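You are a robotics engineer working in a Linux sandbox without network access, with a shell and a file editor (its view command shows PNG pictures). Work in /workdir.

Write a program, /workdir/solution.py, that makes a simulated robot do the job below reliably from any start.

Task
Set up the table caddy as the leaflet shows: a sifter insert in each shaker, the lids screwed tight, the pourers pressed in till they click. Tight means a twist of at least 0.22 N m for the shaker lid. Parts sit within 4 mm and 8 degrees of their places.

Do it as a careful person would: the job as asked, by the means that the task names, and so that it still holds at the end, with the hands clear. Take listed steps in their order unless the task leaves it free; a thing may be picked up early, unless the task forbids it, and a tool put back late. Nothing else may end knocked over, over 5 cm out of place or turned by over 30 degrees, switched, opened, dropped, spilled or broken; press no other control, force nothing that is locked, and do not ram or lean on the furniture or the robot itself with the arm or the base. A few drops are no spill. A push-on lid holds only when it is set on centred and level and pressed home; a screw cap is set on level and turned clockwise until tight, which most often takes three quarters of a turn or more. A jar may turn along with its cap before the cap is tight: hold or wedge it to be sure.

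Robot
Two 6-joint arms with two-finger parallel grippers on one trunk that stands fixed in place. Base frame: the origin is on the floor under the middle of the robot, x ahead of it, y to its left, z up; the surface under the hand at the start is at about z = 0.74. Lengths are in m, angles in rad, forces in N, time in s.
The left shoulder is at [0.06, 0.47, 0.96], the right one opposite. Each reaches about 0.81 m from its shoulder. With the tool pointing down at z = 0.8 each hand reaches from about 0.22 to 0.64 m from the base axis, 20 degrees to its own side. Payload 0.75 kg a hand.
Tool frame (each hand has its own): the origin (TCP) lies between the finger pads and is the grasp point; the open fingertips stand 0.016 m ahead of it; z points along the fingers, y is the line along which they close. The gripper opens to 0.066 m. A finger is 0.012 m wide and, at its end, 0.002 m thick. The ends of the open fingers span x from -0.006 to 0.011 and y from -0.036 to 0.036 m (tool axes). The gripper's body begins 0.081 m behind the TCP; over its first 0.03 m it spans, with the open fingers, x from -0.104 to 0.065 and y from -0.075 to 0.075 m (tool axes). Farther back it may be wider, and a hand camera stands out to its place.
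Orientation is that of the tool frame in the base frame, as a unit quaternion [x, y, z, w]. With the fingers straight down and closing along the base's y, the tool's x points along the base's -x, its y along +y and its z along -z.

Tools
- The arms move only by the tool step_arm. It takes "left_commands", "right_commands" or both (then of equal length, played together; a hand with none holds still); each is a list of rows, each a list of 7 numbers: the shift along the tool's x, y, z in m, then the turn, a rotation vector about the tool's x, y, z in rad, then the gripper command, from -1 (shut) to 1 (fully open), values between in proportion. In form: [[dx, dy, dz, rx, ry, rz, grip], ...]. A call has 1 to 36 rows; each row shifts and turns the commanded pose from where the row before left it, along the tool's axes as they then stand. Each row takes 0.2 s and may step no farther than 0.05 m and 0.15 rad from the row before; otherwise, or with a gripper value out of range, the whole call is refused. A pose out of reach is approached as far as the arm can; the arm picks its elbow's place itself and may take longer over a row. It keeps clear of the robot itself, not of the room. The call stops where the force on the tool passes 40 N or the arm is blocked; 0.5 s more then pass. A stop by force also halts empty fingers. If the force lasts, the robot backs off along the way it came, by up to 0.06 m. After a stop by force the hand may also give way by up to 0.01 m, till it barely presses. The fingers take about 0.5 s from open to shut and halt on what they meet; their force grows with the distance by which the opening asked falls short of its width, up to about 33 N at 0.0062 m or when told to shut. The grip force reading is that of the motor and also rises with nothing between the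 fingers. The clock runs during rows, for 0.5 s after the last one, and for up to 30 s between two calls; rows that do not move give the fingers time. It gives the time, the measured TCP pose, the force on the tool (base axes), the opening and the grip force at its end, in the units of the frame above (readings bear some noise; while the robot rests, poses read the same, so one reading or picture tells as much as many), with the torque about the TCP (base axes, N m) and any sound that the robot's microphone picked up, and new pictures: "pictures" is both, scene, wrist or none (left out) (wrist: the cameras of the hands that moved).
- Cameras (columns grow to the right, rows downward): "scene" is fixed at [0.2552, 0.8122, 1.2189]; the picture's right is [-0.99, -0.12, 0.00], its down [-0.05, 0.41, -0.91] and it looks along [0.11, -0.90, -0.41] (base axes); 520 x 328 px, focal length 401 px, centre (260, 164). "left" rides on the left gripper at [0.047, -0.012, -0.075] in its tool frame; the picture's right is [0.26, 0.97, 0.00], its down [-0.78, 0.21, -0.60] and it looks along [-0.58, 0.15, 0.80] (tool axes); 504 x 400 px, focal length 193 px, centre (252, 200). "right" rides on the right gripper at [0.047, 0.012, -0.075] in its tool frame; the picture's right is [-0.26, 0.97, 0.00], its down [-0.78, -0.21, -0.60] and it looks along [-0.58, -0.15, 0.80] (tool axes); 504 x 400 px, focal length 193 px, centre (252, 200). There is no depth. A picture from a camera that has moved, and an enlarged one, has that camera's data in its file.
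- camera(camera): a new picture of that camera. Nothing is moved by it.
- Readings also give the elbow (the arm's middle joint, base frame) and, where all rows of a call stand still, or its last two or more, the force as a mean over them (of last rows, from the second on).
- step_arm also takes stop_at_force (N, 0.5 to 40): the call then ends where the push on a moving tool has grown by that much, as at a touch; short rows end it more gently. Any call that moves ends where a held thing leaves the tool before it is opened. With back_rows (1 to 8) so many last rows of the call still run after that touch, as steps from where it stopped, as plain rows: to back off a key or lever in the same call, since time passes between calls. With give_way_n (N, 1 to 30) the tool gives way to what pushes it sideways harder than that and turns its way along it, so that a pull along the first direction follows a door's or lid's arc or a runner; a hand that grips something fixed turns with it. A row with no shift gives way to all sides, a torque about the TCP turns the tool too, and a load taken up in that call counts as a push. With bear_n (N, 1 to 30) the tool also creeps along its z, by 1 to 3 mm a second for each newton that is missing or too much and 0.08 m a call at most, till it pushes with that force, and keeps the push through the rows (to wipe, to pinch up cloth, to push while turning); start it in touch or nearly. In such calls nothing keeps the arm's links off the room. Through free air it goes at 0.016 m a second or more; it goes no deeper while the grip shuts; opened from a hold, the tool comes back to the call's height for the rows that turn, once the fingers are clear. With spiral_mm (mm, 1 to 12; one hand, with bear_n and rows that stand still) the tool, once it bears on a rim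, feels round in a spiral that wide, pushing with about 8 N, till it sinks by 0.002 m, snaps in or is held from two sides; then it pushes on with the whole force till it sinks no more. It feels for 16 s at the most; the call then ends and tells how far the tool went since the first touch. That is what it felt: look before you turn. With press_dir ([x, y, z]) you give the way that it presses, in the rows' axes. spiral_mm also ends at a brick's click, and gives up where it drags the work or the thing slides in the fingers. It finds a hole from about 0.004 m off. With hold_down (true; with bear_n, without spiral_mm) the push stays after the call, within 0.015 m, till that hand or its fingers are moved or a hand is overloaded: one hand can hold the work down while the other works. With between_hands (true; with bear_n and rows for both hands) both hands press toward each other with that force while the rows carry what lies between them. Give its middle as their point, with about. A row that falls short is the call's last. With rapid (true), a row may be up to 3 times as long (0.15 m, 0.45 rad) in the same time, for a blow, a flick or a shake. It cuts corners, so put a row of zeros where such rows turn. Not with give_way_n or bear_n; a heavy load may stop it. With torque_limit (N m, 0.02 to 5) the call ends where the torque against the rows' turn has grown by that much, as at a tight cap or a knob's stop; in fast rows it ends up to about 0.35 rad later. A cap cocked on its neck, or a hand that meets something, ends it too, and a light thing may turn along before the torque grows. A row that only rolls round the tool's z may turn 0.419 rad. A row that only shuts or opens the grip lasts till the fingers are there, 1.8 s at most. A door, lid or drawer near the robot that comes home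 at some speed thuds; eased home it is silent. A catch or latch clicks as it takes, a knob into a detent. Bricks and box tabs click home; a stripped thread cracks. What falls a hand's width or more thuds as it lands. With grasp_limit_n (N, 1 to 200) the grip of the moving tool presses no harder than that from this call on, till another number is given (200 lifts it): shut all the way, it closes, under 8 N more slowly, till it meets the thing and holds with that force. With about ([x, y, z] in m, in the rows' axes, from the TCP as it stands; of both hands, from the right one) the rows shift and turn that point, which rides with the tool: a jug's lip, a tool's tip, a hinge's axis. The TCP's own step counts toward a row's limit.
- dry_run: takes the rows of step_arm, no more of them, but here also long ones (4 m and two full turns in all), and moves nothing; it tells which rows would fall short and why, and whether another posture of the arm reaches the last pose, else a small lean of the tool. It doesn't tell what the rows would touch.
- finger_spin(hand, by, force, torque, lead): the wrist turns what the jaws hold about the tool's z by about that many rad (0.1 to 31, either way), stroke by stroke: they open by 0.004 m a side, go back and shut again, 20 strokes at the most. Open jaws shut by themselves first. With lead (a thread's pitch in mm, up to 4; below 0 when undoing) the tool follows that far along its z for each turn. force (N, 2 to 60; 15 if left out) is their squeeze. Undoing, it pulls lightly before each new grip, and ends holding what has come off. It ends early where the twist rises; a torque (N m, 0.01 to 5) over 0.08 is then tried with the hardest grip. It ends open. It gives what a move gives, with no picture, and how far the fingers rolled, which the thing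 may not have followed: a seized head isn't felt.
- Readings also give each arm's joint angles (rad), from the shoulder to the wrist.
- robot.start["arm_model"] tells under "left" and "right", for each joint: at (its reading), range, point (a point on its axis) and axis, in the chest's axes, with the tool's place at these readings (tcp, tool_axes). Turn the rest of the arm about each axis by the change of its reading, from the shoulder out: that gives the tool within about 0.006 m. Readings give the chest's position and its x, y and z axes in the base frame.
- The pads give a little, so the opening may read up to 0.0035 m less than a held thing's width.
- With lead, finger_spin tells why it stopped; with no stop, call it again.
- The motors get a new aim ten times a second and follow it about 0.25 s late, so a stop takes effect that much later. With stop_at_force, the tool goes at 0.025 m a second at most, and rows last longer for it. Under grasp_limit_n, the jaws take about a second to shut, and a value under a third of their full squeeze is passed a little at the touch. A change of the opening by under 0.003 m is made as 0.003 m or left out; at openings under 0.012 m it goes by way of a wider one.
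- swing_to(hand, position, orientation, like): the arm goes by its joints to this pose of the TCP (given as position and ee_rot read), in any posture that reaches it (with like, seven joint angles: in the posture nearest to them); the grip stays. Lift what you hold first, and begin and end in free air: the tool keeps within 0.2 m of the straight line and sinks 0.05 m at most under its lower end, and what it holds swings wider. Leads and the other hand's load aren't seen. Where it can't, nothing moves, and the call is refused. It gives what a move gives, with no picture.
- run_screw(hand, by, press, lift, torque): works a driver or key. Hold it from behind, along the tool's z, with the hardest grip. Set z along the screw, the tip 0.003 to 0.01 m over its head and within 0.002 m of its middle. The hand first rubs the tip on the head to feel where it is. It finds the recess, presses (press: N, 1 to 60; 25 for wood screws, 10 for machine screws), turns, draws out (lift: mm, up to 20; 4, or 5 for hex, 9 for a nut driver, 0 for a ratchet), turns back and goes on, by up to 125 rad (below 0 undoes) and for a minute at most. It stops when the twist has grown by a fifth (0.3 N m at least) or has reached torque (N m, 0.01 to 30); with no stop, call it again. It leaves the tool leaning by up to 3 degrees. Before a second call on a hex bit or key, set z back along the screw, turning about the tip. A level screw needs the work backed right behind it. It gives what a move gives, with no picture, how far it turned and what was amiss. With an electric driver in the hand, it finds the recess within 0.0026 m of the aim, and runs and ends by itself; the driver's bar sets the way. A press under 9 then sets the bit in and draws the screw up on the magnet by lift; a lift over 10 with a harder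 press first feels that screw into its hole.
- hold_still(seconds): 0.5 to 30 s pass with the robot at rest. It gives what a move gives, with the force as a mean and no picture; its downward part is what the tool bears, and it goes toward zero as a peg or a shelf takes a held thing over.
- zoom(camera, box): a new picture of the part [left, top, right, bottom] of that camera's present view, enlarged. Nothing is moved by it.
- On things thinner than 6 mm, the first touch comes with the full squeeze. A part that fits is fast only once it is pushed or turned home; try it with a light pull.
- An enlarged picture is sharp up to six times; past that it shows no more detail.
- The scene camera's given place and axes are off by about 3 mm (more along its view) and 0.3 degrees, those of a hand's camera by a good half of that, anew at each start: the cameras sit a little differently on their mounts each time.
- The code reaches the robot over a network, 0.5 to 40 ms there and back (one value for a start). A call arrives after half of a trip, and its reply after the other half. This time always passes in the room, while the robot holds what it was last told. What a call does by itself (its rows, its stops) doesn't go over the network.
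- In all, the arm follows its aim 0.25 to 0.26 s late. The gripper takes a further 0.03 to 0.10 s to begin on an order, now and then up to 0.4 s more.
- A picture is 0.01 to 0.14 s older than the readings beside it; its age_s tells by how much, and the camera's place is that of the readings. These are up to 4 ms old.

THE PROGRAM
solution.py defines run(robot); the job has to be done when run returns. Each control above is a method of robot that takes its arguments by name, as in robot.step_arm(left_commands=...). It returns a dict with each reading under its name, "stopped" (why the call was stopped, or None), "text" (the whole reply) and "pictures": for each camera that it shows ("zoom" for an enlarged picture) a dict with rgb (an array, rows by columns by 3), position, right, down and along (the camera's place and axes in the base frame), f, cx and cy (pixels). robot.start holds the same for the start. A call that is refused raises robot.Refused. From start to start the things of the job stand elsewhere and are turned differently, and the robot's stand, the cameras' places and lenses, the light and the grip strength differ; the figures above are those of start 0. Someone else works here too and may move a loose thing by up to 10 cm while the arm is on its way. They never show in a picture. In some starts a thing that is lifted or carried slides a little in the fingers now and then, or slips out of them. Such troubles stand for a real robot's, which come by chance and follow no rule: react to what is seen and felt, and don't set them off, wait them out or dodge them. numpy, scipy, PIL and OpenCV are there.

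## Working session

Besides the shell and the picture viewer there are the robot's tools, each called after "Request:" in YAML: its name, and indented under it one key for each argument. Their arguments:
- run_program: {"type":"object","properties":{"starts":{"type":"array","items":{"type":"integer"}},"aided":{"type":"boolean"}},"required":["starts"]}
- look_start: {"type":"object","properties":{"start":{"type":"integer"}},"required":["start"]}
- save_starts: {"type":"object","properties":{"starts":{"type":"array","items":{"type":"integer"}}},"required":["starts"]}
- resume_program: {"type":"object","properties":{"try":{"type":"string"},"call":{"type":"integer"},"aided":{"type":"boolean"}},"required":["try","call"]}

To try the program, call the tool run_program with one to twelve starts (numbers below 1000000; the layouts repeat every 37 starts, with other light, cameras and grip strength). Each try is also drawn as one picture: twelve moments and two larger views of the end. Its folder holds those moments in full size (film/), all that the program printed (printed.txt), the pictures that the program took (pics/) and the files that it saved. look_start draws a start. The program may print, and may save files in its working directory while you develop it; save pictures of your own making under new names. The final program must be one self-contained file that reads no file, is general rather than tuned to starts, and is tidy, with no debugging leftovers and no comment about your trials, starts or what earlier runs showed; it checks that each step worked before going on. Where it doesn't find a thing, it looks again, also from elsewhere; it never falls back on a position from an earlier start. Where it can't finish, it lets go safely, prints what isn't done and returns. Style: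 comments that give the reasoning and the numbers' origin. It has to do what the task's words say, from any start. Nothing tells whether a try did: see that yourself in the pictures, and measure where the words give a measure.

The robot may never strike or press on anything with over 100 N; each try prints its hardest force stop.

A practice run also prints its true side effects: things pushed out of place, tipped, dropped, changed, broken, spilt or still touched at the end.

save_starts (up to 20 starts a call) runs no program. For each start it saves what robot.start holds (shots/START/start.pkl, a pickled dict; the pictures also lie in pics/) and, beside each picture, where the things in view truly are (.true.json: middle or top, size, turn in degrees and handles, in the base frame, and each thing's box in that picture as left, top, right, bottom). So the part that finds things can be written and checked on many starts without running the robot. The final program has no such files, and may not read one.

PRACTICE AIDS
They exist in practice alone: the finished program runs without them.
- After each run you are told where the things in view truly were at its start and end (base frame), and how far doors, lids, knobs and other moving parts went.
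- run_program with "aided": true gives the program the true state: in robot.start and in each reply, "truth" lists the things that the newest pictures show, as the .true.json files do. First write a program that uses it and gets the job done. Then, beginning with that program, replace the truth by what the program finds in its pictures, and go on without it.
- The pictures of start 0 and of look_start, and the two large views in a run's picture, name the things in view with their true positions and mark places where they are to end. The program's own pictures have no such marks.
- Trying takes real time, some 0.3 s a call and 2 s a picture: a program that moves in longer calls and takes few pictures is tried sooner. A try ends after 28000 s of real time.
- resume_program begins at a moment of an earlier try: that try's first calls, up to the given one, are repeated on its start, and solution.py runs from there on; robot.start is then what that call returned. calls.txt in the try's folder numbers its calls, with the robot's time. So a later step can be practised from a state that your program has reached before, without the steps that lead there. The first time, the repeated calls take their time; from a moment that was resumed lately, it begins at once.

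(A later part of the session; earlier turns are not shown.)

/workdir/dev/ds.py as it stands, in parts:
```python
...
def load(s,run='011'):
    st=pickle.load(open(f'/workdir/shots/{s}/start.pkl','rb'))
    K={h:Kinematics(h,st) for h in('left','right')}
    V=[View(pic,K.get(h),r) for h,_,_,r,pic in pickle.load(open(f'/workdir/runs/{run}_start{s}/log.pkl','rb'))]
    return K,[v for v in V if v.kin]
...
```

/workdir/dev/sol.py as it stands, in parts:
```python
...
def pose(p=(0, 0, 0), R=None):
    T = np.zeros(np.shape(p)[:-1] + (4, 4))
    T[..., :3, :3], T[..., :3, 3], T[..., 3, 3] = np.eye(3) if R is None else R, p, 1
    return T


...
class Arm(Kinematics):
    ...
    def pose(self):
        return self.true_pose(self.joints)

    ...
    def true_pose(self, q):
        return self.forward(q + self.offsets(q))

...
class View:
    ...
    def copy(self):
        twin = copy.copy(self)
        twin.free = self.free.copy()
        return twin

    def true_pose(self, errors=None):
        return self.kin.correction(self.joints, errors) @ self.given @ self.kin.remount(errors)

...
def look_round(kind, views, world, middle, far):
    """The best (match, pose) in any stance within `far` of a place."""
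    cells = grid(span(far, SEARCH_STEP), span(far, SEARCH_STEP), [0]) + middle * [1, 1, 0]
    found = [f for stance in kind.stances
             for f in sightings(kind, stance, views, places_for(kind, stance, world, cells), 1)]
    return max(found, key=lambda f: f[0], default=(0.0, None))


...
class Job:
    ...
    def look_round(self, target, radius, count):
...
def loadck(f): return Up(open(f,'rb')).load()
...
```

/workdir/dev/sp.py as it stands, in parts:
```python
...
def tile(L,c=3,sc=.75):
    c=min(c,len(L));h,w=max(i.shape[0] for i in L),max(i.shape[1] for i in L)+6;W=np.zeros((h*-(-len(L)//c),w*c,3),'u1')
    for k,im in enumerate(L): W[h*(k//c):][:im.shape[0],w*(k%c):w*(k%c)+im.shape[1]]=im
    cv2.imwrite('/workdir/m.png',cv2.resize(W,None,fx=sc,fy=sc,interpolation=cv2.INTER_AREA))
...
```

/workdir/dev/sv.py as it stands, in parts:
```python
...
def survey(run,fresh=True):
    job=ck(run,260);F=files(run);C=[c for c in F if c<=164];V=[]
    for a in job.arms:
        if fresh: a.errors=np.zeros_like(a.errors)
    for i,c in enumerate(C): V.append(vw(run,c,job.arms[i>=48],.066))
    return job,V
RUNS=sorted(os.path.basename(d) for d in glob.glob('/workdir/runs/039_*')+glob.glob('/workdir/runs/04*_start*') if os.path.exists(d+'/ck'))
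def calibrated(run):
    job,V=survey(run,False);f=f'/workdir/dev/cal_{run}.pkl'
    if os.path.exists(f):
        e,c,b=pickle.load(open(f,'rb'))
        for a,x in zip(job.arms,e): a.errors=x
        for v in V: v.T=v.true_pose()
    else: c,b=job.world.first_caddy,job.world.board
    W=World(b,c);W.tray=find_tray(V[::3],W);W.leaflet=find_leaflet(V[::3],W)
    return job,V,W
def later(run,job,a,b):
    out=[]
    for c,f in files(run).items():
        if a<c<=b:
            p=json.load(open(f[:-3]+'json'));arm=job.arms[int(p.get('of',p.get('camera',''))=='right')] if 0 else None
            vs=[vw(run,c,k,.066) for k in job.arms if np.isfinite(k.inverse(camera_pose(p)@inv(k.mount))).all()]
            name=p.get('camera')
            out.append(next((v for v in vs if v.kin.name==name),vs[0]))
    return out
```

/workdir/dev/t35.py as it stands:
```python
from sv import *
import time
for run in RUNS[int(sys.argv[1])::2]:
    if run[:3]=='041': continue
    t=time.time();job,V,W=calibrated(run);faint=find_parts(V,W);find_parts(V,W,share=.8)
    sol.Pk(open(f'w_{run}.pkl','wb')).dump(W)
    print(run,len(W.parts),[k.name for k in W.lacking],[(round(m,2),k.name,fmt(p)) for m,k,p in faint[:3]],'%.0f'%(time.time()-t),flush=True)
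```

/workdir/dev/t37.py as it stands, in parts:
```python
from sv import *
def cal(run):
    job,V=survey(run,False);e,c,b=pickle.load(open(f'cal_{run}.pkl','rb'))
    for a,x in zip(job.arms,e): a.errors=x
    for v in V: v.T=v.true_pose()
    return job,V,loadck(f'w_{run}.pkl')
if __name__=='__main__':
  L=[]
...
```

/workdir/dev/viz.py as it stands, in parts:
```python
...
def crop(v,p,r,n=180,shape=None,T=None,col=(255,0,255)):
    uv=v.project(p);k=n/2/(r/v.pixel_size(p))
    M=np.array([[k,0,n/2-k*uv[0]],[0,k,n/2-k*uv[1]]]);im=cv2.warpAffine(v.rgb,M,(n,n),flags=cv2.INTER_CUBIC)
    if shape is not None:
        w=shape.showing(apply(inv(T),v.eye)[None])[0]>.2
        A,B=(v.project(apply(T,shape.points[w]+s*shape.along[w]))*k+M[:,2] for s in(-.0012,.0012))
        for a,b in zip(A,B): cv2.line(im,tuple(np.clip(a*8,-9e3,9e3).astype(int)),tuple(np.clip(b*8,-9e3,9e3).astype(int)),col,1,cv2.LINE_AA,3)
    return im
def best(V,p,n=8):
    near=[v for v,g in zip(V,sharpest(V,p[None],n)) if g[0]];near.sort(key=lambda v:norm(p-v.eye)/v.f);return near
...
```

Request:
run_program:
  starts: [135,136,137,138,139,140,141,142,143,144,145,146]

```text
start 135: the program ran to its end; ended at 2440 s after 2041 calls; force stops 0; side effects: none; picture: runs/042_start135/film.png
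truly, at the start (base frame, m): wooden caddy block middle [0.525, -0.02, 0.768], turned -90.0 degrees; chilli flakes shaker middle [0.595, 0.307, 0.793], turned -90.0 degrees; sifter insert middle [0.501, 0.311, 0.76], turned 113.0 degrees; oregano shaker middle [0.595, 0.171, 0.793], turned -90.0 degrees; sifter insert middle [0.515, 0.171, 0.76], turned -90.0 degrees; hard cheese shaker middle [0.642, 0.246, 0.793], turned 88.0 degrees; sifter insert middle [0.654, 0.375, 0.76], turned -85.0 degrees; salt shaker middle [0.436, 0.388, 0.793], turned -177.0 degrees; sifter insert middle [0.342, 0.215, 0.76], turned 119.0 degrees; olive oil cruet middle [0.444, -0.568, 0.762], turned 66.0 degrees; chilli oil cruet middle [0.353, -0.023, 0.815], turned 6.0 degrees; vinegar cruet middle [0.754, -0.373, 0.762], turned -95.0 degrees; toothpick pot middle [0.579, -0.261, 0.785], turned -131.0 degrees; table card middle [0.503, -0.35, 0.808], turned -90.0 degrees; shaker lid middle [0.435, 0.307, 0.764], turned -90.0 degrees; shaker lid middle [0.356, 0.319, 0.764], turned 134.0 degrees
truly, at the end (base frame, m): wooden caddy block middle [0.523, -0.019, 0.768], turned -91.0 degrees; chilli flakes shaker middle [0.482, 0.087, 0.801], turned 177.0 degrees; oregano shaker middle [0.596, 0.156, 0.788], turned -122.0 degrees; hard cheese shaker middle [0.481, -0.053, 0.801], turned -3.0 degrees; sifter insert middle [0.654, 0.375, 0.76], turned -85.0 degrees; salt shaker middle [0.48, -0.123, 0.801], turned -2.0 degrees; olive oil cruet middle [0.554, 0.086, 0.823], turned -90.0 degrees; chilli oil cruet middle [0.553, 0.015, 0.823], turned 90.0 degrees; vinegar cruet middle [0.553, -0.054, 0.823], turned 89.0 degrees; toothpick pot middle [0.542, -0.124, 0.793], turned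 -132.0 degrees; table card middle [0.586, -0.123, 0.812], turned -91.0 degrees; shaker lid middle [0.482, 0.087, 0.839], turned 120.0 degrees; shaker lid middle [0.481, -0.053, 0.839], turned -179.0 degrees; shaker lid middle [0.48, -0.123, 0.839], turned 94.0 degrees; shaker lid middle [0.326, 0.055, 0.76], turned -126.0 degrees; pourer middle [0.553, 0.015, 0.9], turned -85.0 degrees
Not done: oregano, insert of the oregano, lid of the oregano, pourer of the olive oil.
t 2440 cpu 94 6 troubles

start 136: the program ran to its end; ended at 1540 s after 1198 calls; force stops 0; side effects: none; picture: runs/042_start136/film.png
truly, at the start (base frame, m): wooden caddy block middle [0.446, -0.025, 0.768], turned 178.0 degrees; chilli flakes shaker middle [0.545, 0.307, 0.793], turned -90.0 degrees; sifter insert middle [0.474, 0.269, 0.76], turned 119.0 degrees; oregano shaker middle [0.529, 0.165, 0.793], turned -3.0 degrees; sifter insert middle [0.456, 0.155, 0.76], turned -172.0 degrees; hard cheese shaker middle [0.665, 0.375, 0.768], turned -87.0 degrees; sifter insert middle [0.468, 0.339, 0.76], turned -162.0 degrees; salt shaker middle [0.374, 0.172, 0.793], turned 150.0 degrees; sifter insert middle [0.382, 0.307, 0.76], turned -41.0 degrees; olive oil cruet middle [0.604, -0.281, 0.815], turned -177.0 degrees; chilli oil cruet middle [0.313, -0.278, 0.815], turned -177.0 degrees; vinegar cruet middle [0.531, -0.56, 0.762], turned -166.0 degrees; toothpick pot middle [0.566, -0.334, 0.785], turned -88.0 degrees; table card middle [0.453, -0.35, 0.808], turned -90.0 degrees; shaker lid middle [0.316, 0.29, 0.764], turned -12.0 degrees; shaker lid middle [0.274, 0.175, 0.759], turned 125.0 degrees
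truly, at the end (base frame, m): wooden caddy block middle [0.445, -0.023, 0.768], turned 179.0 degrees; chilli flakes shaker middle [0.551, 0.017, 0.801], turned 177.0 degrees; oregano shaker middle [0.481, 0.018, 0.801], turned -93.0 degrees; hard cheese shaker middle [0.411, 0.019, 0.801], turned 176.0 degrees; salt shaker middle [0.341, 0.021, 0.801], turned -93.0 degrees; olive oil cruet middle [0.55, -0.055, 0.823], turned 179.0 degrees; chilli oil cruet middle [0.48, -0.053, 0.823], turned -2.0 degrees; vinegar cruet middle [0.409, -0.052, 0.823], turned -1.0 degrees; table card middle [0.339, -0.083, 0.812], turned -1.0 degrees; shaker lid middle [0.481, 0.018, 0.839], turned -160.0 degrees; shaker lid middle [0.411, 0.019, 0.839], turned -176.0 degrees; shaker lid middle [0.341, 0.021, 0.839], turned 16.0 degrees; shaker lid middle [0.551, 0.017, 0.839], turned -80.0 degrees; pourer middle [0.48, -0.053, 0.9], turned 176.0 degrees; pourer middle [0.409, -0.052, 0.9], turned -179.0 degrees; pourer middle [0.55, -0.055, 0.9], turned 175.0 degrees
The caddy is set up.
t 1540 cpu 49 2 troubles

start 137: the program ran to its end; ended at 1485 s after 1163 calls; force stops 1, the hardest at 40 N; side effects: none; picture: runs/042_start137/film.png
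truly, at the start (base frame, m): wooden caddy block middle [0.475, -0.02, 0.768], turned -90.0 degrees; chilli flakes shaker middle [0.545, 0.307, 0.793], turned -90.0 degrees; sifter insert middle [0.465, 0.307, 0.76], turned -90.0 degrees; oregano shaker middle [0.545, 0.171, 0.793], turned -90.0 degrees; sifter insert middle [0.465, 0.171, 0.76], turned -90.0 degrees; hard cheese shaker middle [0.662, 0.273, 0.762], turned 11.0 degrees; sifter insert middle [0.277, 0.146, 0.754], turned 82.0 degrees; salt shaker middle [0.576, 0.383, 0.793], turned -14.0 degrees; sifter insert middle [0.388, 0.216, 0.76], turned 69.0 degrees; olive oil cruet middle [0.523, -0.404, 0.815], turned -70.0 degrees; chilli oil cruet middle [0.595, -0.407, 0.815], turned -95.0 degrees; vinegar cruet middle [0.602, -0.319, 0.815], turned -172.0 degrees; toothpick pot middle [0.531, -0.251, 0.785], turned 64.0 degrees; table card middle [0.453, -0.35, 0.808], turned -90.0 degrees; shaker lid middle [0.494, 0.395, 0.764], turned 139.0 degrees; shaker lid middle [0.309, 0.254, 0.764], turned -62.0 degrees
truly, at the end (base frame, m): wooden caddy block middle [0.473, -0.02, 0.768], turned -90.0 degrees; chilli flakes shaker middle [0.432, 0.086, 0.801], turned 177.0 degrees; oregano shaker middle [0.432, 0.016, 0.801], turned 178.0 degrees; hard cheese shaker middle [0.431, -0.054, 0.801], turned 87.0 degrees; salt shaker middle [0.431, -0.124, 0.801], turned -3.0 degrees; olive oil cruet middle [0.504, 0.085, 0.823], turned -1.0 degrees; chilli oil cruet middle [0.504, 0.016, 0.823], turned -91.0 degrees; vinegar cruet middle [0.503, -0.055, 0.823], turned 180.0 degrees; toothpick pot middle [0.492, -0.125, 0.793], turned 64.0 degrees; table card middle [0.535, -0.125, 0.812], turned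 -90.0 degrees; shaker lid middle [0.432, 0.086, 0.839], turned 4.0 degrees; shaker lid middle [0.432, 0.016, 0.839], turned 112.0 degrees; shaker lid middle [0.431, -0.124, 0.839], turned 66.0 degrees; shaker lid middle [0.431, -0.054, 0.839], turned -166.0 degrees; pourer middle [0.503, -0.055, 0.9], turned -94.0 degrees; pourer middle [0.504, 0.016, 0.9], turned -97.0 degrees
The caddy is set up.
t 1485 cpu 47 3 troubles

start 138: the program ran to its end; ended at 2496 s after 2128 calls; force stops 0; side effects: none; picture: runs/042_start138/film.png
truly, at the start (base frame, m): wooden caddy block middle [0.525, -0.07, 0.768], turned -90.0 degrees; chilli flakes shaker middle [0.595, 0.257, 0.793], turned -90.0 degrees; sifter insert middle [0.526, 0.232, 0.76], turned -100.0 degrees; oregano shaker middle [0.595, 0.121, 0.793], turned -90.0 degrees; sifter insert middle [0.515, 0.121, 0.76], turned -90.0 degrees; hard cheese shaker middle [0.624, 0.325, 0.793], turned -89.0 degrees; sifter insert middle [0.376, 0.118, 0.76], turned 162.0 degrees; salt shaker middle [0.619, 0.197, 0.793], turned -6.0 degrees; sifter insert middle [0.341, 0.056, 0.76], turned -19.0 degrees; olive oil cruet middle [0.485, -0.598, 0.768], turned 179.0 degrees; chilli oil cruet middle [0.587, -0.313, 0.815], turned -158.0 degrees; vinegar cruet middle [0.368, -0.167, 0.815], turned -89.0 degrees; toothpick pot middle [0.699, -0.395, 0.755], turned 87.0 degrees; table card middle [0.503, -0.4, 0.808], turned -90.0 degrees; shaker lid middle [0.323, 0.214, 0.759], turned -146.0 degrees; shaker lid middle [0.364, 0.335, 0.764], turned -93.0 degrees
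truly, at the end (base frame, m): wooden caddy block middle [0.524, -0.07, 0.768], turned -90.0 degrees; chilli flakes shaker middle [0.483, 0.036, 0.801], turned -3.0 degrees; oregano shaker middle [0.541, 0.149, 0.776], turned -155.0 degrees; sifter insert middle [0.481, 0.094, 0.76], turned -86.0 degrees; hard cheese shaker middle [0.482, -0.104, 0.801], turned 177.0 degrees; salt shaker middle [0.482, -0.174, 0.801], turned -2.0 degrees; olive oil cruet middle [0.555, 0.035, 0.823], turned 0.0 degrees; chilli oil cruet middle [0.554, -0.034, 0.823], turned 180.0 degrees; vinegar cruet middle [0.554, -0.105, 0.823], turned -179.0 degrees; table card middle [0.588, -0.174, 0.812], turned -91.0 degrees; shaker lid middle [0.322, 0.214, 0.759], turned -145.0 degrees; shaker lid middle [0.482, -0.174, 0.839], turned -15.0 degrees; shaker lid middle [0.482, -0.104, 0.839], turned -80.0 degrees; shaker lid middle [0.483, 0.036, 0.839], turned -93.0 degrees; pourer middle [0.554, -0.105, 0.9], turned -93.0 degrees; pourer middle [0.555, 0.035, 0.901], turned 162.0 degrees
Not done: oregano, insert of the oregano, lid of the oregano, pourer of the olive oil.
t 2496 cpu 112 13 troubles

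start 139: the program ran to its end; ended at 1705 s after 1337 calls; force stops 0; side effects: none; picture: runs/042_start139/film.png
truly, at the start (base frame, m): wooden caddy block middle [0.525, -0.12, 0.768], turned -90.0 degrees; chilli flakes shaker middle [0.595, 0.207, 0.793], turned -90.0 degrees; sifter insert middle [0.514, 0.191, 0.76], turned 176.0 degrees; oregano shaker middle [0.522, 0.065, 0.793], turned 13.0 degrees; sifter insert middle [0.455, 0.108, 0.76], turned -153.0 degrees; hard cheese shaker middle [0.592, 0.294, 0.793], turned -55.0 degrees; sifter insert middle [0.515, 0.275, 0.76], turned -90.0 degrees; salt shaker middle [0.595, 0.139, 0.793], turned -90.0 degrees; sifter insert middle [0.408, 0.282, 0.76], turned 27.0 degrees; olive oil cruet middle [0.574, -0.389, 0.815], turned 84.0 degrees; chilli oil cruet middle [0.756, -0.356, 0.762], turned -46.0 degrees; vinegar cruet middle [0.556, -0.659, 0.762], turned 144.0 degrees; toothpick pot middle [0.701, -0.503, 0.755], turned -94.0 degrees; table card middle [0.503, -0.45, 0.808], turned -90.0 degrees; shaker lid middle [0.377, 0.106, 0.764], turned 57.0 degrees; shaker lid middle [0.364, -0.144, 0.764], turned 58.0 degrees
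truly, at the end (base frame, m): wooden caddy block middle [0.525, -0.119, 0.768], turned -90.0 degrees; chilli flakes shaker middle [0.482, -0.014, 0.801], turned -92.0 degrees; oregano shaker middle [0.521, 0.067, 0.793], turned 13.0 degrees; hard cheese shaker middle [0.483, -0.154, 0.801], turned -92.0 degrees; sifter insert middle [0.515, 0.275, 0.76], turned -90.0 degrees; salt shaker middle [0.483, -0.224, 0.801], turned 88.0 degrees; olive oil cruet middle [0.554, -0.015, 0.823], turned 90.0 degrees; chilli oil cruet middle [0.555, -0.085, 0.823], turned -179.0 degrees; vinegar cruet middle [0.554, -0.155, 0.823], turned 0.0 degrees; toothpick pot middle [0.544, -0.225, 0.793], turned -138.0 degrees; table card middle [0.588, -0.225, 0.812], turned -90.0 degrees; shaker lid middle [0.482, -0.014, 0.839], turned -79.0 degrees; shaker lid middle [0.483, -0.154, 0.839], turned -87.0 degrees; shaker lid middle [0.483, -0.224, 0.839], turned -173.0 degrees; shaker lid middle [0.323, 0.244, 0.759], turned 155.0 degrees; pourer middle [0.554, -0.155, 0.9], turned -91.0 degrees
Not done: oregano, insert of the oregano, lid of the oregano.
t 1705 cpu 71 20 troubles

start 140: the program ran to its end; ended at 1483 s after 1133 calls; force stops 0; side effects: none; picture: runs/042_start140/film.png
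truly, at the start (base frame, m): wooden caddy block middle [0.44, -0.029, 0.768], turned -160.0 degrees; chilli flakes shaker middle [0.545, 0.307, 0.793], turned -90.0 degrees; sifter insert middle [0.413, 0.251, 0.76], turned 100.0 degrees; oregano shaker middle [0.545, 0.171, 0.793], turned -90.0 degrees; sifter insert middle [0.487, 0.205, 0.76], turned -1.0 degrees; hard cheese shaker middle [0.545, 0.375, 0.793], turned -90.0 degrees; sifter insert middle [0.317, 0.337, 0.76], turned -144.0 degrees; salt shaker middle [0.58, 0.238, 0.793], turned 68.0 degrees; sifter insert middle [0.306, 0.274, 0.76], turned 61.0 degrees; olive oil cruet middle [0.392, -0.454, 0.815], turned -115.0 degrees; chilli oil cruet middle [0.547, -0.278, 0.815], turned 144.0 degrees; vinegar cruet middle [0.699, -0.338, 0.762], turned -84.0 degrees; toothpick pot middle [0.299, -0.416, 0.785], turned -103.0 degrees; table card middle [0.453, -0.35, 0.808], turned -90.0 degrees; shaker lid middle [0.385, 0.307, 0.764], turned -90.0 degrees; shaker lid middle [0.349, 0.174, 0.764], turned 102.0 degrees
truly, at the end (base frame, m): wooden caddy block middle [0.438, -0.026, 0.768], turned -159.0 degrees; chilli flakes shaker middle [0.521, 0.05, 0.801], turned -71.0 degrees; oregano shaker middle [0.456, 0.025, 0.801], turned 18.0 degrees; hard cheese shaker middle [0.391, 0.0, 0.801], turned -161.0 degrees; salt shaker middle [0.325, -0.024, 0.801], turned -71.0 degrees; olive oil cruet middle [0.547, -0.017, 0.823], turned 21.0 degrees; chilli oil cruet middle [0.482, -0.041, 0.823], turned -159.0 degrees; vinegar cruet middle [0.416, -0.067, 0.823], turned -159.0 degrees; toothpick pot middle [0.348, -0.082, 0.793], turned 113.0 degrees; table card middle [0.364, -0.126, 0.812],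 turned 21.0 degrees; shaker lid middle [0.456, 0.025, 0.839], turned 152.0 degrees; shaker lid middle [0.325, -0.024, 0.839], turned 141.0 degrees; shaker lid middle [0.391, 0.0, 0.839], turned 87.0 degrees; shaker lid middle [0.521, 0.05, 0.839], turned -151.0 degrees; pourer middle [0.547, -0.017, 0.9], turned -160.0 degrees; pourer middle [0.482, -0.041, 0.9], turned -166.0 degrees
The caddy is set up.
t 1484 cpu 41 2 troubles

start 141: the program ran to its end; ended at 1458 s after 1118 calls; force stops 0; side effects: none; picture: runs/042_start141/film.png
truly, at the start (base frame, m): wooden caddy block middle [0.475, -0.07, 0.768], turned -90.0 degrees; chilli flakes shaker middle [0.545, 0.257, 0.793], turned -90.0 degrees; sifter insert middle [0.465, 0.257, 0.76], turned -90.0 degrees; oregano shaker middle [0.545, 0.121, 0.793], turned -90.0 degrees; sifter insert middle [0.465, 0.121, 0.76], turned -90.0 degrees; hard cheese shaker middle [0.516, 0.341, 0.793], turned -179.0 degrees; sifter insert middle [0.374, 0.177, 0.76], turned 48.0 degrees; salt shaker middle [0.598, 0.189, 0.793], turned 24.0 degrees; sifter insert middle [0.465, 0.189, 0.76], turned -90.0 degrees; olive oil cruet middle [0.418, -0.493, 0.815], turned 174.0 degrees; chilli oil cruet middle [0.559, -0.275, 0.815], turned -62.0 degrees; vinegar cruet middle [0.556, -0.477, 0.815], turned -25.0 degrees; toothpick pot middle [0.326, -0.326, 0.785], turned -169.0 degrees; shaker lid middle [0.273, 0.265, 0.759], turned 168.0 degrees; shaker lid middle [0.305, 0.062, 0.764], turned -141.0 degrees; shaker lid middle [0.277, 0.158, 0.761], turned -18.0 degrees
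truly, at the end (base frame, m): wooden caddy block middle [0.473, -0.069, 0.768], turned -91.0 degrees; chilli flakes shaker middle [0.433, 0.036, 0.801], turned 178.0 degrees; sifter insert middle [0.429, -0.173, 0.839], turned 177.0 degrees; oregano shaker middle [0.432, -0.034, 0.801], turned -93.0 degrees; hard cheese shaker middle [0.431, -0.103, 0.801], turned 88.0 degrees; salt shaker middle [0.43, -0.174, 0.801], turned 177.0 degrees; olive oil cruet middle [0.504, 0.035, 0.823], turned -1.0 degrees; chilli oil cruet middle [0.504, -0.034, 0.823], turned -91.0 degrees; vinegar cruet middle [0.502, -0.105, 0.823], turned -91.0 degrees; toothpick pot middle [0.491, -0.175, 0.793], turned 175.0 degrees; table card middle [0.536, -0.176, 0.812], turned -91.0 degrees; shaker lid middle [0.431, -0.103, 0.839], turned 157.0 degrees; shaker lid middle [0.433, 0.036, 0.839], turned -94.0 degrees; shaker lid middle [0.43, -0.174, 0.839], turned 138.0 degrees; shaker lid middle [0.432, -0.034, 0.839], turned -133.0 degrees; pourer middle [0.502, -0.105, 0.9], turned -92.0 degrees
The caddy is set up.
t 1458 cpu 40 1 troubles

start 142: the program ran to its end; ended at 1632 s after 1233 calls; force stops 0; side effects: none; picture: runs/042_start142/film.png
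truly, at the start (base frame, m): wooden caddy block middle [0.475, -0.12, 0.768], turned -90.0 degrees; chilli flakes shaker middle [0.545, 0.207, 0.793], turned -90.0 degrees; sifter insert middle [0.465, 0.207, 0.76], turned -90.0 degrees; oregano shaker middle [0.545, 0.071, 0.793], turned -90.0 degrees; sifter insert middle [0.485, 0.121, 0.76], turned -92.0 degrees; hard cheese shaker middle [0.684, 0.136, 0.762], turned -132.0 degrees; sifter insert middle [0.299, 0.315, 0.76], turned -121.0 degrees; salt shaker middle [0.325, 0.162, 0.793], turned 1.0 degrees; sifter insert middle [0.288, -0.029, 0.76], turned -99.0 degrees; olive oil cruet middle [0.701, -0.505, 0.762], turned -85.0 degrees; chilli oil cruet middle [0.304, -0.39, 0.815], turned -108.0 degrees; vinegar cruet middle [0.365, -0.542, 0.815], turned -14.0 degrees; toothpick pot middle [0.472, -0.515, 0.785], turned -11.0 degrees; table card middle [0.453, -0.45, 0.808], turned -90.0 degrees; shaker lid middle [0.32, 0.043, 0.764], turned 115.0 degrees; shaker lid middle [0.385, 0.071, 0.764], turned -90.0 degrees
truly, at the end (base frame, m): wooden caddy block middle [0.474, -0.12, 0.768], turned -90.0 degrees; chilli flakes shaker middle [0.433, -0.015, 0.801], turned 178.0 degrees; oregano shaker middle [0.432, -0.085, 0.801], turned 178.0 degrees; hard cheese shaker middle [0.432, -0.155, 0.801], turned 88.0 degrees; sifter insert middle [0.431, -0.225, 0.839], turned 45.0 degrees; salt shaker middle [0.431, -0.225, 0.801], turned -3.0 degrees; olive oil cruet middle [0.505, -0.015, 0.823], turned -90.0 degrees; chilli oil cruet middle [0.505, -0.085, 0.823], turned 90.0 degrees; vinegar cruet middle [0.504, -0.155, 0.823], turned 90.0 degrees; toothpick pot middle [0.493, -0.225, 0.793],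 turned 48.0 degrees; table card middle [0.539, -0.225, 0.812], turned -90.0 degrees; shaker lid middle [0.433, -0.015, 0.839], turned -133.0 degrees; shaker lid middle [0.432, -0.085, 0.839], turned -55.0 degrees; shaker lid middle [0.431, -0.225, 0.839], turned 103.0 degrees; shaker lid middle [0.432, -0.155, 0.839], turned 80.0 degrees; pourer middle [0.504, -0.155, 0.9], turned -89.0 degrees
The caddy is set up.
t 1632 cpu 52 2 troubles

start 143: the program ran to its end; ended at 1835 s after 1498 calls; force stops 0; side effects: none; picture: runs/042_start143/film.png
truly, at the start (base frame, m): wooden caddy block middle [0.475, -0.02, 0.768], turned -90.0 degrees; chilli flakes shaker middle [0.545, 0.307, 0.793], turned -90.0 degrees; sifter insert middle [0.473, 0.248, 0.76], turned -43.0 degrees; oregano shaker middle [0.545, 0.171, 0.793], turned -90.0 degrees; sifter insert middle [0.478, 0.166, 0.76], turned -83.0 degrees; hard cheese shaker middle [0.391, 0.271, 0.793], turned 160.0 degrees; sifter insert middle [0.317, 0.218, 0.76], turned 158.0 degrees; salt shaker middle [0.569, 0.234, 0.793], turned -164.0 degrees; sifter insert middle [0.302, 0.148, 0.76], turned 3.0 degrees; olive oil cruet middle [0.293, -0.355, 0.815], turned 42.0 degrees; chilli oil cruet middle [0.523, -0.452, 0.815], turned -168.0 degrees; vinegar cruet middle [0.572, -0.318, 0.815], turned -112.0 degrees; toothpick pot middle [0.295, -0.05, 0.785], turned 85.0 degrees; table card middle [0.453, -0.35, 0.808], turned -90.0 degrees; shaker lid middle [0.451, 0.394, 0.764], turned -28.0 degrees; shaker lid middle [0.385, 0.171, 0.764], turned -90.0 degrees
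truly, at the end (base frame, m): wooden caddy block middle [0.475, -0.02, 0.768], turned -90.0 degrees; chilli flakes shaker middle [0.433, 0.085, 0.801], turned 87.0 degrees; oregano shaker middle [0.433, 0.015, 0.801], turned -92.0 degrees; hard cheese shaker middle [0.433, -0.055, 0.801], turned -2.0 degrees; salt shaker middle [0.433, -0.125, 0.801], turned 88.0 degrees; olive oil cruet middle [0.471, 0.227, 0.776], turned 92.0 degrees; chilli oil cruet middle [0.506, 0.015, 0.823], turned 0.0 degrees; vinegar cruet middle [0.506, -0.055, 0.823], turned 180.0 degrees; toothpick pot middle [0.496, -0.124, 0.793], turned -80.0 degrees; table card middle [0.539, -0.125, 0.812], turned -90.0 degrees; shaker lid middle [0.433, 0.085, 0.839], turned 33.0 degrees; shaker lid middle [0.433, -0.055, 0.839], turned -26.0 degrees; shaker lid middle [0.433, 0.015, 0.839], turned 26.0 degrees; shaker lid middle [0.433, -0.125, 0.839], turned 140.0 degrees; pourer middle [0.506, -0.055, 0.9], turned -99.0 degrees; pourer middle [0.506, 0.015, 0.9], turned -98.0 degrees
Not done: pourer of the olive oil.
t 1835 cpu 42 14 troubles

start 144: the program ran to its end; ended at 1996 s after 1701 calls; force stops 0; side effects: none; picture: runs/042_start144/film.png
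truly, at the start (base frame, m): wooden caddy block middle [0.575, -0.02, 0.768], turned -90.0 degrees; chilli flakes shaker middle [0.645, 0.307, 0.793], turned -90.0 degrees; sifter insert middle [0.565, 0.307, 0.76], turned -90.0 degrees; oregano shaker middle [0.645, 0.171, 0.793], turned -90.0 degrees; sifter insert middle [0.525, 0.161, 0.76], turned 22.0 degrees; hard cheese shaker middle [0.668, 0.375, 0.793], turned 93.0 degrees; sifter insert middle [0.565, 0.375, 0.76], turned -90.0 degrees; salt shaker middle [0.645, 0.239, 0.793], turned -90.0 degrees; sifter insert middle [0.392, 0.25, 0.76], turned -61.0 degrees; olive oil cruet middle [0.441, -0.431, 0.815], turned 89.0 degrees; chilli oil cruet middle [0.393, -0.292, 0.815], turned 92.0 degrees; vinegar cruet middle [0.634, -0.36, 0.815], turned 125.0 degrees; toothpick pot middle [0.411, -0.363, 0.785], turned 79.0 degrees; table card middle [0.553, -0.35, 0.808], turned -90.0 degrees; shaker lid middle [0.409, 0.352, 0.764], turned 54.0 degrees; shaker lid middle [0.374, -0.129, 0.759], turned -130.0 degrees
truly, at the end (base frame, m): wooden caddy block middle [0.542, -0.026, 0.768], turned -92.0 degrees; chilli flakes shaker middle [0.504, 0.081, 0.801], turned -95.0 degrees; oregano shaker middle [0.501, 0.011, 0.801], turned -95.0 degrees; hard cheese shaker middle [0.498, -0.059, 0.801], turned -5.0 degrees; salt shaker middle [0.495, -0.129, 0.801], turned -95.0 degrees; olive oil cruet middle [0.575, 0.078, 0.823], turned 87.0 degrees; chilli oil cruet middle [0.574, 0.009, 0.823], turned -2.0 degrees; vinegar cruet middle [0.57, -0.062, 0.823], turned 178.0 degrees; toothpick pot middle [0.558, -0.131, 0.793], turned 152.0 degrees; table card middle [0.601, -0.133, 0.812], turned -92.0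 degrees; shaker lid middle [0.501, 0.011, 0.839], turned -95.0 degrees; shaker lid middle [0.498, -0.059, 0.839], turned 134.0 degrees; shaker lid middle [0.495, -0.129, 0.839], turned 42.0 degrees; shaker lid middle [0.504, 0.081, 0.839], turned -165.0 degrees; pourer middle [0.57, -0.062, 0.9], turned -94.0 degrees; pourer middle [0.627, -0.439, 0.766], turned 105.0 degrees
Not done: pourer of the olive oil.
t 1996 cpu 55 5 troubles

start 145: the program ran to its end; ended at 1799 s after 1429 calls; force stops 0; side effects: none; picture: runs/042_start145/film.png
truly, at the start (base frame, m): wooden caddy block middle [0.475, -0.02, 0.768], turned -90.0 degrees; chilli flakes shaker middle [0.522, 0.285, 0.793], turned -163.0 degrees; sifter insert middle [0.455, 0.277, 0.76], turned 147.0 degrees; oregano shaker middle [0.545, 0.171, 0.793], turned -90.0 degrees; sifter insert middle [0.477, 0.178, 0.76], turned -80.0 degrees; hard cheese shaker middle [0.664, 0.302, 0.762], turned -100.0 degrees; sifter insert middle [0.325, 0.299, 0.76], turned 126.0 degrees; salt shaker middle [0.324, 0.162, 0.793], turned 178.0 degrees; sifter insert middle [0.286, 0.039, 0.76], turned -91.0 degrees; olive oil cruet middle [0.318, -0.448, 0.815], turned 68.0 degrees; chilli oil cruet middle [0.701, -0.433, 0.762], turned -78.0 degrees; vinegar cruet middle [0.287, -0.259, 0.815], turned 79.0 degrees; toothpick pot middle [0.463, -0.218, 0.789], turned -93.0 degrees; table card middle [0.453, -0.35, 0.808], turned -90.0 degrees; shaker lid middle [0.385, 0.307, 0.764], turned -90.0 degrees; shaker lid middle [0.385, 0.171, 0.764], turned -90.0 degrees
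truly, at the end (base frame, m): wooden caddy block middle [0.473, -0.018, 0.768], turned -90.0 degrees; chilli flakes shaker middle [0.432, 0.087, 0.801], turned 87.0 degrees; oregano shaker middle [0.431, 0.017, 0.801], turned 178.0 degrees; hard cheese shaker middle [0.431, -0.053, 0.801], turned 88.0 degrees; salt shaker middle [0.431, -0.123, 0.801], turned 178.0 degrees; olive oil cruet middle [0.504, 0.086, 0.823], turned -92.0 degrees; chilli oil cruet middle [0.504, 0.017, 0.823], turned 90.0 degrees; vinegar cruet middle [0.503, -0.054, 0.823], turned -90.0 degrees; toothpick pot middle [0.492, -0.124, 0.793], turned -109.0 degrees; table card middle [0.537, -0.125, 0.812], turned -90.0 degrees; shaker lid middle [0.432, 0.087, 0.839], turned 88.0 degrees; shaker lid middle [0.431, 0.017, 0.839], turned -67.0 degrees; shaker lid middle [0.431, -0.053, 0.839], turned 110.0 degrees; shaker lid middle [0.431, -0.123, 0.839], turned 36.0 degrees; pourer middle [0.503, -0.054, 0.9], turned -99.0 degrees; pourer middle [0.463, -0.017, 0.794], turned -78.0 degrees
Not done: pourer of the olive oil, pourer of the chilli oil.
t 1799 cpu 59 20 troubles

start 146: the program ran to its end; ended at 2133 s after 1711 calls; force stops 0; side effects: none; picture: runs/042_start146/film.png
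truly, at the start (base frame, m): wooden caddy block middle [0.475, -0.02, 0.768], turned -90.0 degrees; chilli flakes shaker middle [0.545, 0.307, 0.793], turned -90.0 degrees; sifter insert middle [0.481, 0.288, 0.76], turned 81.0 degrees; oregano shaker middle [0.545, 0.171, 0.793], turned -90.0 degrees; sifter insert middle [0.472, 0.162, 0.76], turned 113.0 degrees; hard cheese shaker middle [0.592, 0.398, 0.793], turned -20.0 degrees; sifter insert middle [0.385, 0.167, 0.76], turned 104.0 degrees; salt shaker middle [0.443, 0.389, 0.793], turned -81.0 degrees; sifter insert middle [0.317, 0.057, 0.76], turned -62.0 degrees; olive oil cruet middle [0.527, -0.439, 0.815], turned 47.0 degrees; chilli oil cruet middle [0.451, -0.443, 0.815], turned 85.0 degrees; vinegar cruet middle [0.704, -0.316, 0.762], turned -156.0 degrees; toothpick pot middle [0.529, -0.24, 0.769], turned 96.0 degrees; table card middle [0.453, -0.35, 0.808], turned -90.0 degrees; shaker lid middle [0.362, 0.373, 0.764], turned 178.0 degrees; shaker lid middle [0.287, 0.205, 0.764], turned -2.0 degrees
truly, at the end (base frame, m): wooden caddy block middle [0.473, -0.02, 0.768], turned -92.0 degrees; chilli flakes shaker middle [0.434, 0.087, 0.801], turned 177.0 degrees; oregano shaker middle [0.432, 0.016, 0.801], turned 176.0 degrees; hard cheese shaker middle [0.43, -0.054, 0.801], turned 176.0 degrees; salt shaker middle [0.428, -0.123, 0.801], turned 86.0 degrees; olive oil cruet middle [0.506, 0.084, 0.823], turned -3.0 degrees; chilli oil cruet middle [0.504, 0.014, 0.823], turned 179.0 degrees; vinegar cruet middle [0.503, -0.055, 0.823], turned 0.0 degrees; table card middle [0.537, -0.127, 0.812], turned -92.0 degrees; shaker lid middle [0.434, 0.087, 0.839], turned 95.0 degrees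; shaker lid middle [0.43, -0.054, 0.839], turned 71.0 degrees; shaker lid middle [0.432, 0.016, 0.839], turned -59.0 degrees; shaker lid middle [0.428, -0.123, 0.839], turned 19.0 degrees; pourer middle [0.503, -0.055, 0.9], turned -83.0 degrees; pourer middle [0.326, -0.268, 0.766], turned 168.0 degrees; pourer middle [0.504, 0.014, 0.9], turned -87.0 degrees
Not done: pourer of the olive oil.
t 2133 cpu 91 10 troubles
```

```bash
cd /workdir; for s in 135 138 139; do echo == $s; grep -E "LEG|TROUB|REFOUND|found|faint|!!|SLIDE" runs/042_start$s/log.txt | grep -v "torque grew\|None snap" | awk '/LEG insert/{exit} {print}' | cut -c1-150 | head -32; done
```

```text
== 135
164 104 found 19 ['olive oil']
164 104 LEG chilli flakes left 0.04 0.045 0.044 0.3 [0.594 0.312 0.797] chilli flakes [0.485 0.089 0.762]
208 182 LEG oregano left 0.16 0.045 0.044 0.45 [0.596 0.176 0.796] oregano [0.485 0.019 0.762]
222 204 !! step_arm stopped in row 1 (left hand): the held thing left the tool; the commanded pose is now the measured one None
222 204 TROUBLE stopped in row 1 (left hand): the held thing left the tool; the commanded pose is now the measured one
414 362 faint oregano 0.9908 [0.450 -0.574 0.764]
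424 382 faint oregano 0.9327 [0.583 0.132 0.793]
435 404 faint oregano 0.7272 [0.588 0.148 0.781]
445 420 faint oregano 0.6693 [0.602 0.165 0.783]
456 446 faint oregano 0.6388 [0.590 0.161 0.793]
465 463 faint oregano 0.5915 [0.600 0.176 0.778]
476 483 found 19 ['oregano']
476 483 LEG cheese left 1.382 0.045 0.044 0.6 [0.642 0.252 0.796] cheese [0.486 -0.051 0.762]
519 541 LEG salt left 5.034 0.038 0.071 0.75 [0.434 0.392 0.795] salt [0.485 -0.120 0.762]
734 744 found 19 ['oregano']
== 138
164 104 faint olive oil 0.5702 [0.617 0.127 0.777]
175 145 found 19 ['olive oil']
175 145 LEG chilli flakes left 0.5451 0.045 0.044 0.3 [0.606 0.257 0.795] chilli flakes [0.495 0.036 0.762]
207 184 LEG cheese left 3.887 0.038 0.071 0.75 [0.635 0.326 0.795] cheese [0.494 -0.103 0.762]
238 218 LEG salt left 4.2 0.045 0.044 0.45 [0.630 0.198 0.795] None [0.401 -0.037 0.754]
262 245 LEG salt right 0.04 0.045 0.044 0.3 [0.403 -0.038 0.791] salt [0.494 -0.172 0.762]
296 291 LEG oregano right 13.65 0.0566 0.032 -1.8 [0.494 -0.607 0.769] None [0.417 -0.071 0.782]
320 323 LEG oregano left 4.903 0.038 0.071 0.75 [0.396 -0.034 0.783] oregano [0.492 -0.034 0.762]
331 341 TROUBLE the fingers missed the oregano
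335 345 LEG oregano left 5.646 0.038 0.071 -0.75 [0.395 -0.035 0.779] oregano [0.492 -0.034 0.762]
338 352 TROUBLE the oregano has moved
529 520 faint oregano 0.9038 [0.606 0.126 0.795]
539 544 faint olive oil 0.7988 [0.388 -0.059 0.777]
550 566 faint oregano 0.534 [0.627 0.127 0.776]
560 590 found 20 []
560 590 REFOUND oregano [0.605 0.126 0.794] [0.211 0.162 0.015] 1
560 590 LEG oregano left 1.572 0.045 0.044 -0.6 [0.605 0.126 0.794] oregano [0.492 -0.034 0.762]
564 603 TROUBLE the oregano has moved
747 758 faint oregano 0.6888 [0.551 0.150 0.778]
757 781 found 19 ['oregano']
925 915 faint oregano 0.72 [0.552 0.150 0.777]
935 938 found 19 ['oregano']
== 139
164 105 found 20 []
164 105 LEG chilli flakes left 0.6773 0.045 0.044 0.45 [0.597 0.208 0.794] chilli flakes [0.484 -0.014 0.762]
197 163 LEG oregano right 2.406 0.038 0.071 0.45 [0.535 0.001 0.795] oregano [0.485 -0.084 0.762]
208 180 TROUBLE the fingers missed the oregano
212 184 LEG oregano right 3.591 0.038 0.071 -0.45 [0.535 0.001 0.795] oregano [0.485 -0.084 0.762]
222 197 TROUBLE the fingers missed the oregano
226 201 LEG cheese left 4.08 0.045 0.044 0.3 [0.594 0.296 0.794] None [0.392 0.025 0.754]
250 235 LEG cheese right 0.04 0.045 0.044 0.3 [0.391 0.028 0.792] cheese [0.484 -0.154 0.762]
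284 280 LEG oregano right 4.061 0.038 0.071 0.6 [0.534 0.001 0.795] oregano [0.483 -0.084 0.762]
294 290 TROUBLE the fingers missed the oregano
298 294 LEG salt left 4.2 0.045 0.044 0.45 [0.597 0.141 0.796] None [0.395 -0.074 0.754]
323 325 LEG salt right 0.04 0.045 0.044 0.3 [0.400 -0.072 0.793] salt [0.482 -0.224 0.762]
357 374 LEG oregano right 4.745 0.038 0.071 -0.6 [0.533 0.001 0.795] oregano [0.483 -0.084 0.762]
367 389 TROUBLE the fingers missed the oregano
371 393 LEG oregano right 5.803 0.038 0.071 0.6 [0.533 0.001 0.795] oregano [0.483 -0.084 0.762]
381 406 TROUBLE the fingers missed the oregano
385 410 LEG oregano right 6.541 0.038 0.071 -0.6 [0.533 0.001 0.795] oregano [0.483 -0.084 0.762]
395 424 TROUBLE the fingers missed the oregano
399 427 LEG oregano right 7.184 0.038 0.071 0.45 [0.533 0.001 0.795] oregano [0.483 -0.084 0.762]
409 441 TROUBLE the fingers missed the oregano
413 445 LEG oregano right 8.97 0.038 0.071 0.6 [0.533 0.001 0.795] oregano [0.483 -0.084 0.762]
423 455 TROUBLE the fingers missed the oregano
427 459 LEG oregano right 9.204 0.038 0.071 -0.6 [0.533 0.001 0.795] oregano [0.483 -0.084 0.762]
437 473 TROUBLE the fingers missed the oregano
441 477 LEG oregano right 10.77 0.038 0.071 0.45 [0.533 0.001 0.795] oregano [0.483 -0.084 0.762]
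451 490 TROUBLE the fingers missed the oregano
455 494 LEG oregano right 11 0.038 0.071 -0.6 [0.533 0.001 0.795] oregano [0.483 -0.084 0.762]
465 508 TROUBLE the fingers missed the oregano
469 511 LEG oregano right 12.44 0.038 0.071 0.75 [0.533 0.001 0.795] oregano [0.483 -0.084 0.762]
479 526 TROUBLE the fingers missed the oregano
483 530 LEG oregano right 13.15 0.038 0.071 -0.45 [0.533 0.001 0.795] oregano [0.483 -0.084 0.762]
493 544 TROUBLE the fingers missed the oregano
```

```bash
cd /workdir/dev; export OMP_NUM_THREADS=1 OPENBLAS_NUM_THREADS=1; python3 - <<'E'
s=open('sv.py').read()
s=s.replace("    else: c,b=job.world.first_caddy,job.world.board\n","    else:\n        c,b=job.world.first_caddy,job.world.board;pickle.dump(([a.errors for a in job.arms],c,b),open(f,'wb'))\n")
s=s.replace("def later(","""def cal(run):
    job,V=survey(run,False);e,c,b=pickle.load(open(f'cal_{run}.pkl','rb'))
    for a,x in zip(job.arms,e): a.errors=x
    for v in V: v.T=v.true_pose()
    return job,V,loadck(f'w_{run}.pkl')
def later(""")
open('sv.py','w').write(s)
E
sed -i "s/if run\[:3\]=='041': continue/if run[:3] not in sys.argv[2]: continue/" t35.py; python3 t35.py 0 042 > o1 2>&1 & python3 t35.py 1 042 > o2 2>&1; wait; cat o1 o2 | cut -c1-200; python3 - <<'E'
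from sv import *
R={}
for run in RUNS:
    for p in loadck(f'w_{run}.pkl').parts: R.setdefault(p.kind.name+('' if p.pose[2,2]>.99 else '_'),[]).append(round(p.match,2))
for k,r in R.items(): print(k,KN[k.strip('_')].sure,len(r),np.sort(r)[:6],np.median(r))
L=[]
for run,p in(('042_start135',(.596,.176,.796)),('042_start138',(.606,.126,.795)),('042_start139',(.524,.066,.795)),('042_start139',(.535,.001,.795))):
    job,V,W=cal(run);k=KN['oregano'];p=np.array(p);m,T=look_round(k,V,W,p,.007);print(m)
    L+=[crop(v,p,.065,200,k.shape,T)[...,::-1].copy() for v in best(V,p,8)[:8]]
tile(L,8,.85)
E
```

```text
042_start135 19 ['olive oil'] [] 14
042_start137 20 [] [] 11
042_start139 20 [] [] 16
042_start141 20 [] [] 10
042_start143 20 [] [] 9
042_start145 20 [] [] 12
042_start136 20 [] [] 13
042_start138 19 ['olive oil'] [(np.float64(0.55), 'olive oil', '[0.617 0.127 0.777]')] 18
042_start140 20 [] [] 11
042_start142 20 [] [] 13
042_start144 20 [] [] 9
042_start146 20 [] [] 14
chilli flakes 0.4 36 [0.46 0.49 0.51 0.53 0.53 0.54] 0.61
oregano 0.4 35 [0.46 0.46 0.47 0.5  0.51 0.51] 0.57
cheese 0.4 30 [0.41 0.51 0.55 0.56 0.59 0.6 ] 0.65
salt 0.4 32 [0.42 0.42 0.46 0.46 0.47 0.47] 0.51
olive oil 0.4 30 [0.5  0.51 0.52 0.53 0.54 0.56] 0.63
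vinegar 0.4 29 [0.49 0.52 0.54 0.55 0.56 0.56] 0.62
lid 0.65 117 [0.79 0.8  0.8  0.8  0.81 0.81] 0.86
lid_ 0.65 27 [0.71 0.71 0.72 0.73 0.73 0.74] 0.76
insert 0.55 133 [0.73 0.83 0.86 0.87 0.88 0.88] 1.02
pourer 0.45 108 [0.58 0.59 0.61 0.61 0.61 0.61] 0.68
card 0.3 36 [0.59 0.6  0.6  0.6  0.6  0.61] 0.66
toothpicks 0.45 30 [0.46 0.52 0.59 0.59 0.6  0.6 ] 0.635
chilli oil_ 0.4 9 [0.38 0.55 0.56 0.59 0.61 0.65] 0.61
chilli oil 0.4 27 [0.55 0.56 0.61 0.62 0.62 0.62] 0.65
salt_ 0.4 4 [0.49 0.63 0.64 0.67] 0.635
olive oil_ 0.4 4 [0.37 0.53 0.53 0.56] 0.53
vinegar_ 0.4 7 [0.47 0.47 0.5  0.52 0.57 0.59] 0.52
insert_ 0.55 11 [0.66 0.69 0.7  0.7  0.73 0.74] 0.74
cheese_ 0.4 6 [0.61 0.68 0.71 0.74 0.75 0.79] 0.725
toothpicks_ 0.45 6 [0.48 0.5  0.52 0.61 0.7  0.76] 0.565
oregano_ 0.4 1 [0.42] 0.42
0.5342533652784979
0.38241646212426045
0.5026279391522964
0.0Traceback (most recent call last):
  File "<stdin>", line 9, in <module>
  File "/workdir/dev/viz.py", line 6, in crop
    w=shape.showing(apply(inv(T),v.eye)[None])[0]>.2
                          ~~~^^^
  File "/workdir/dev/sol.py", line 45, in inv
    return pose(-T[:3, :3].T @ T[:3, 3], T[:3, :3].T)
                 ~^^^^^^^^
TypeError: 'NoneType' object is not subscriptable
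```

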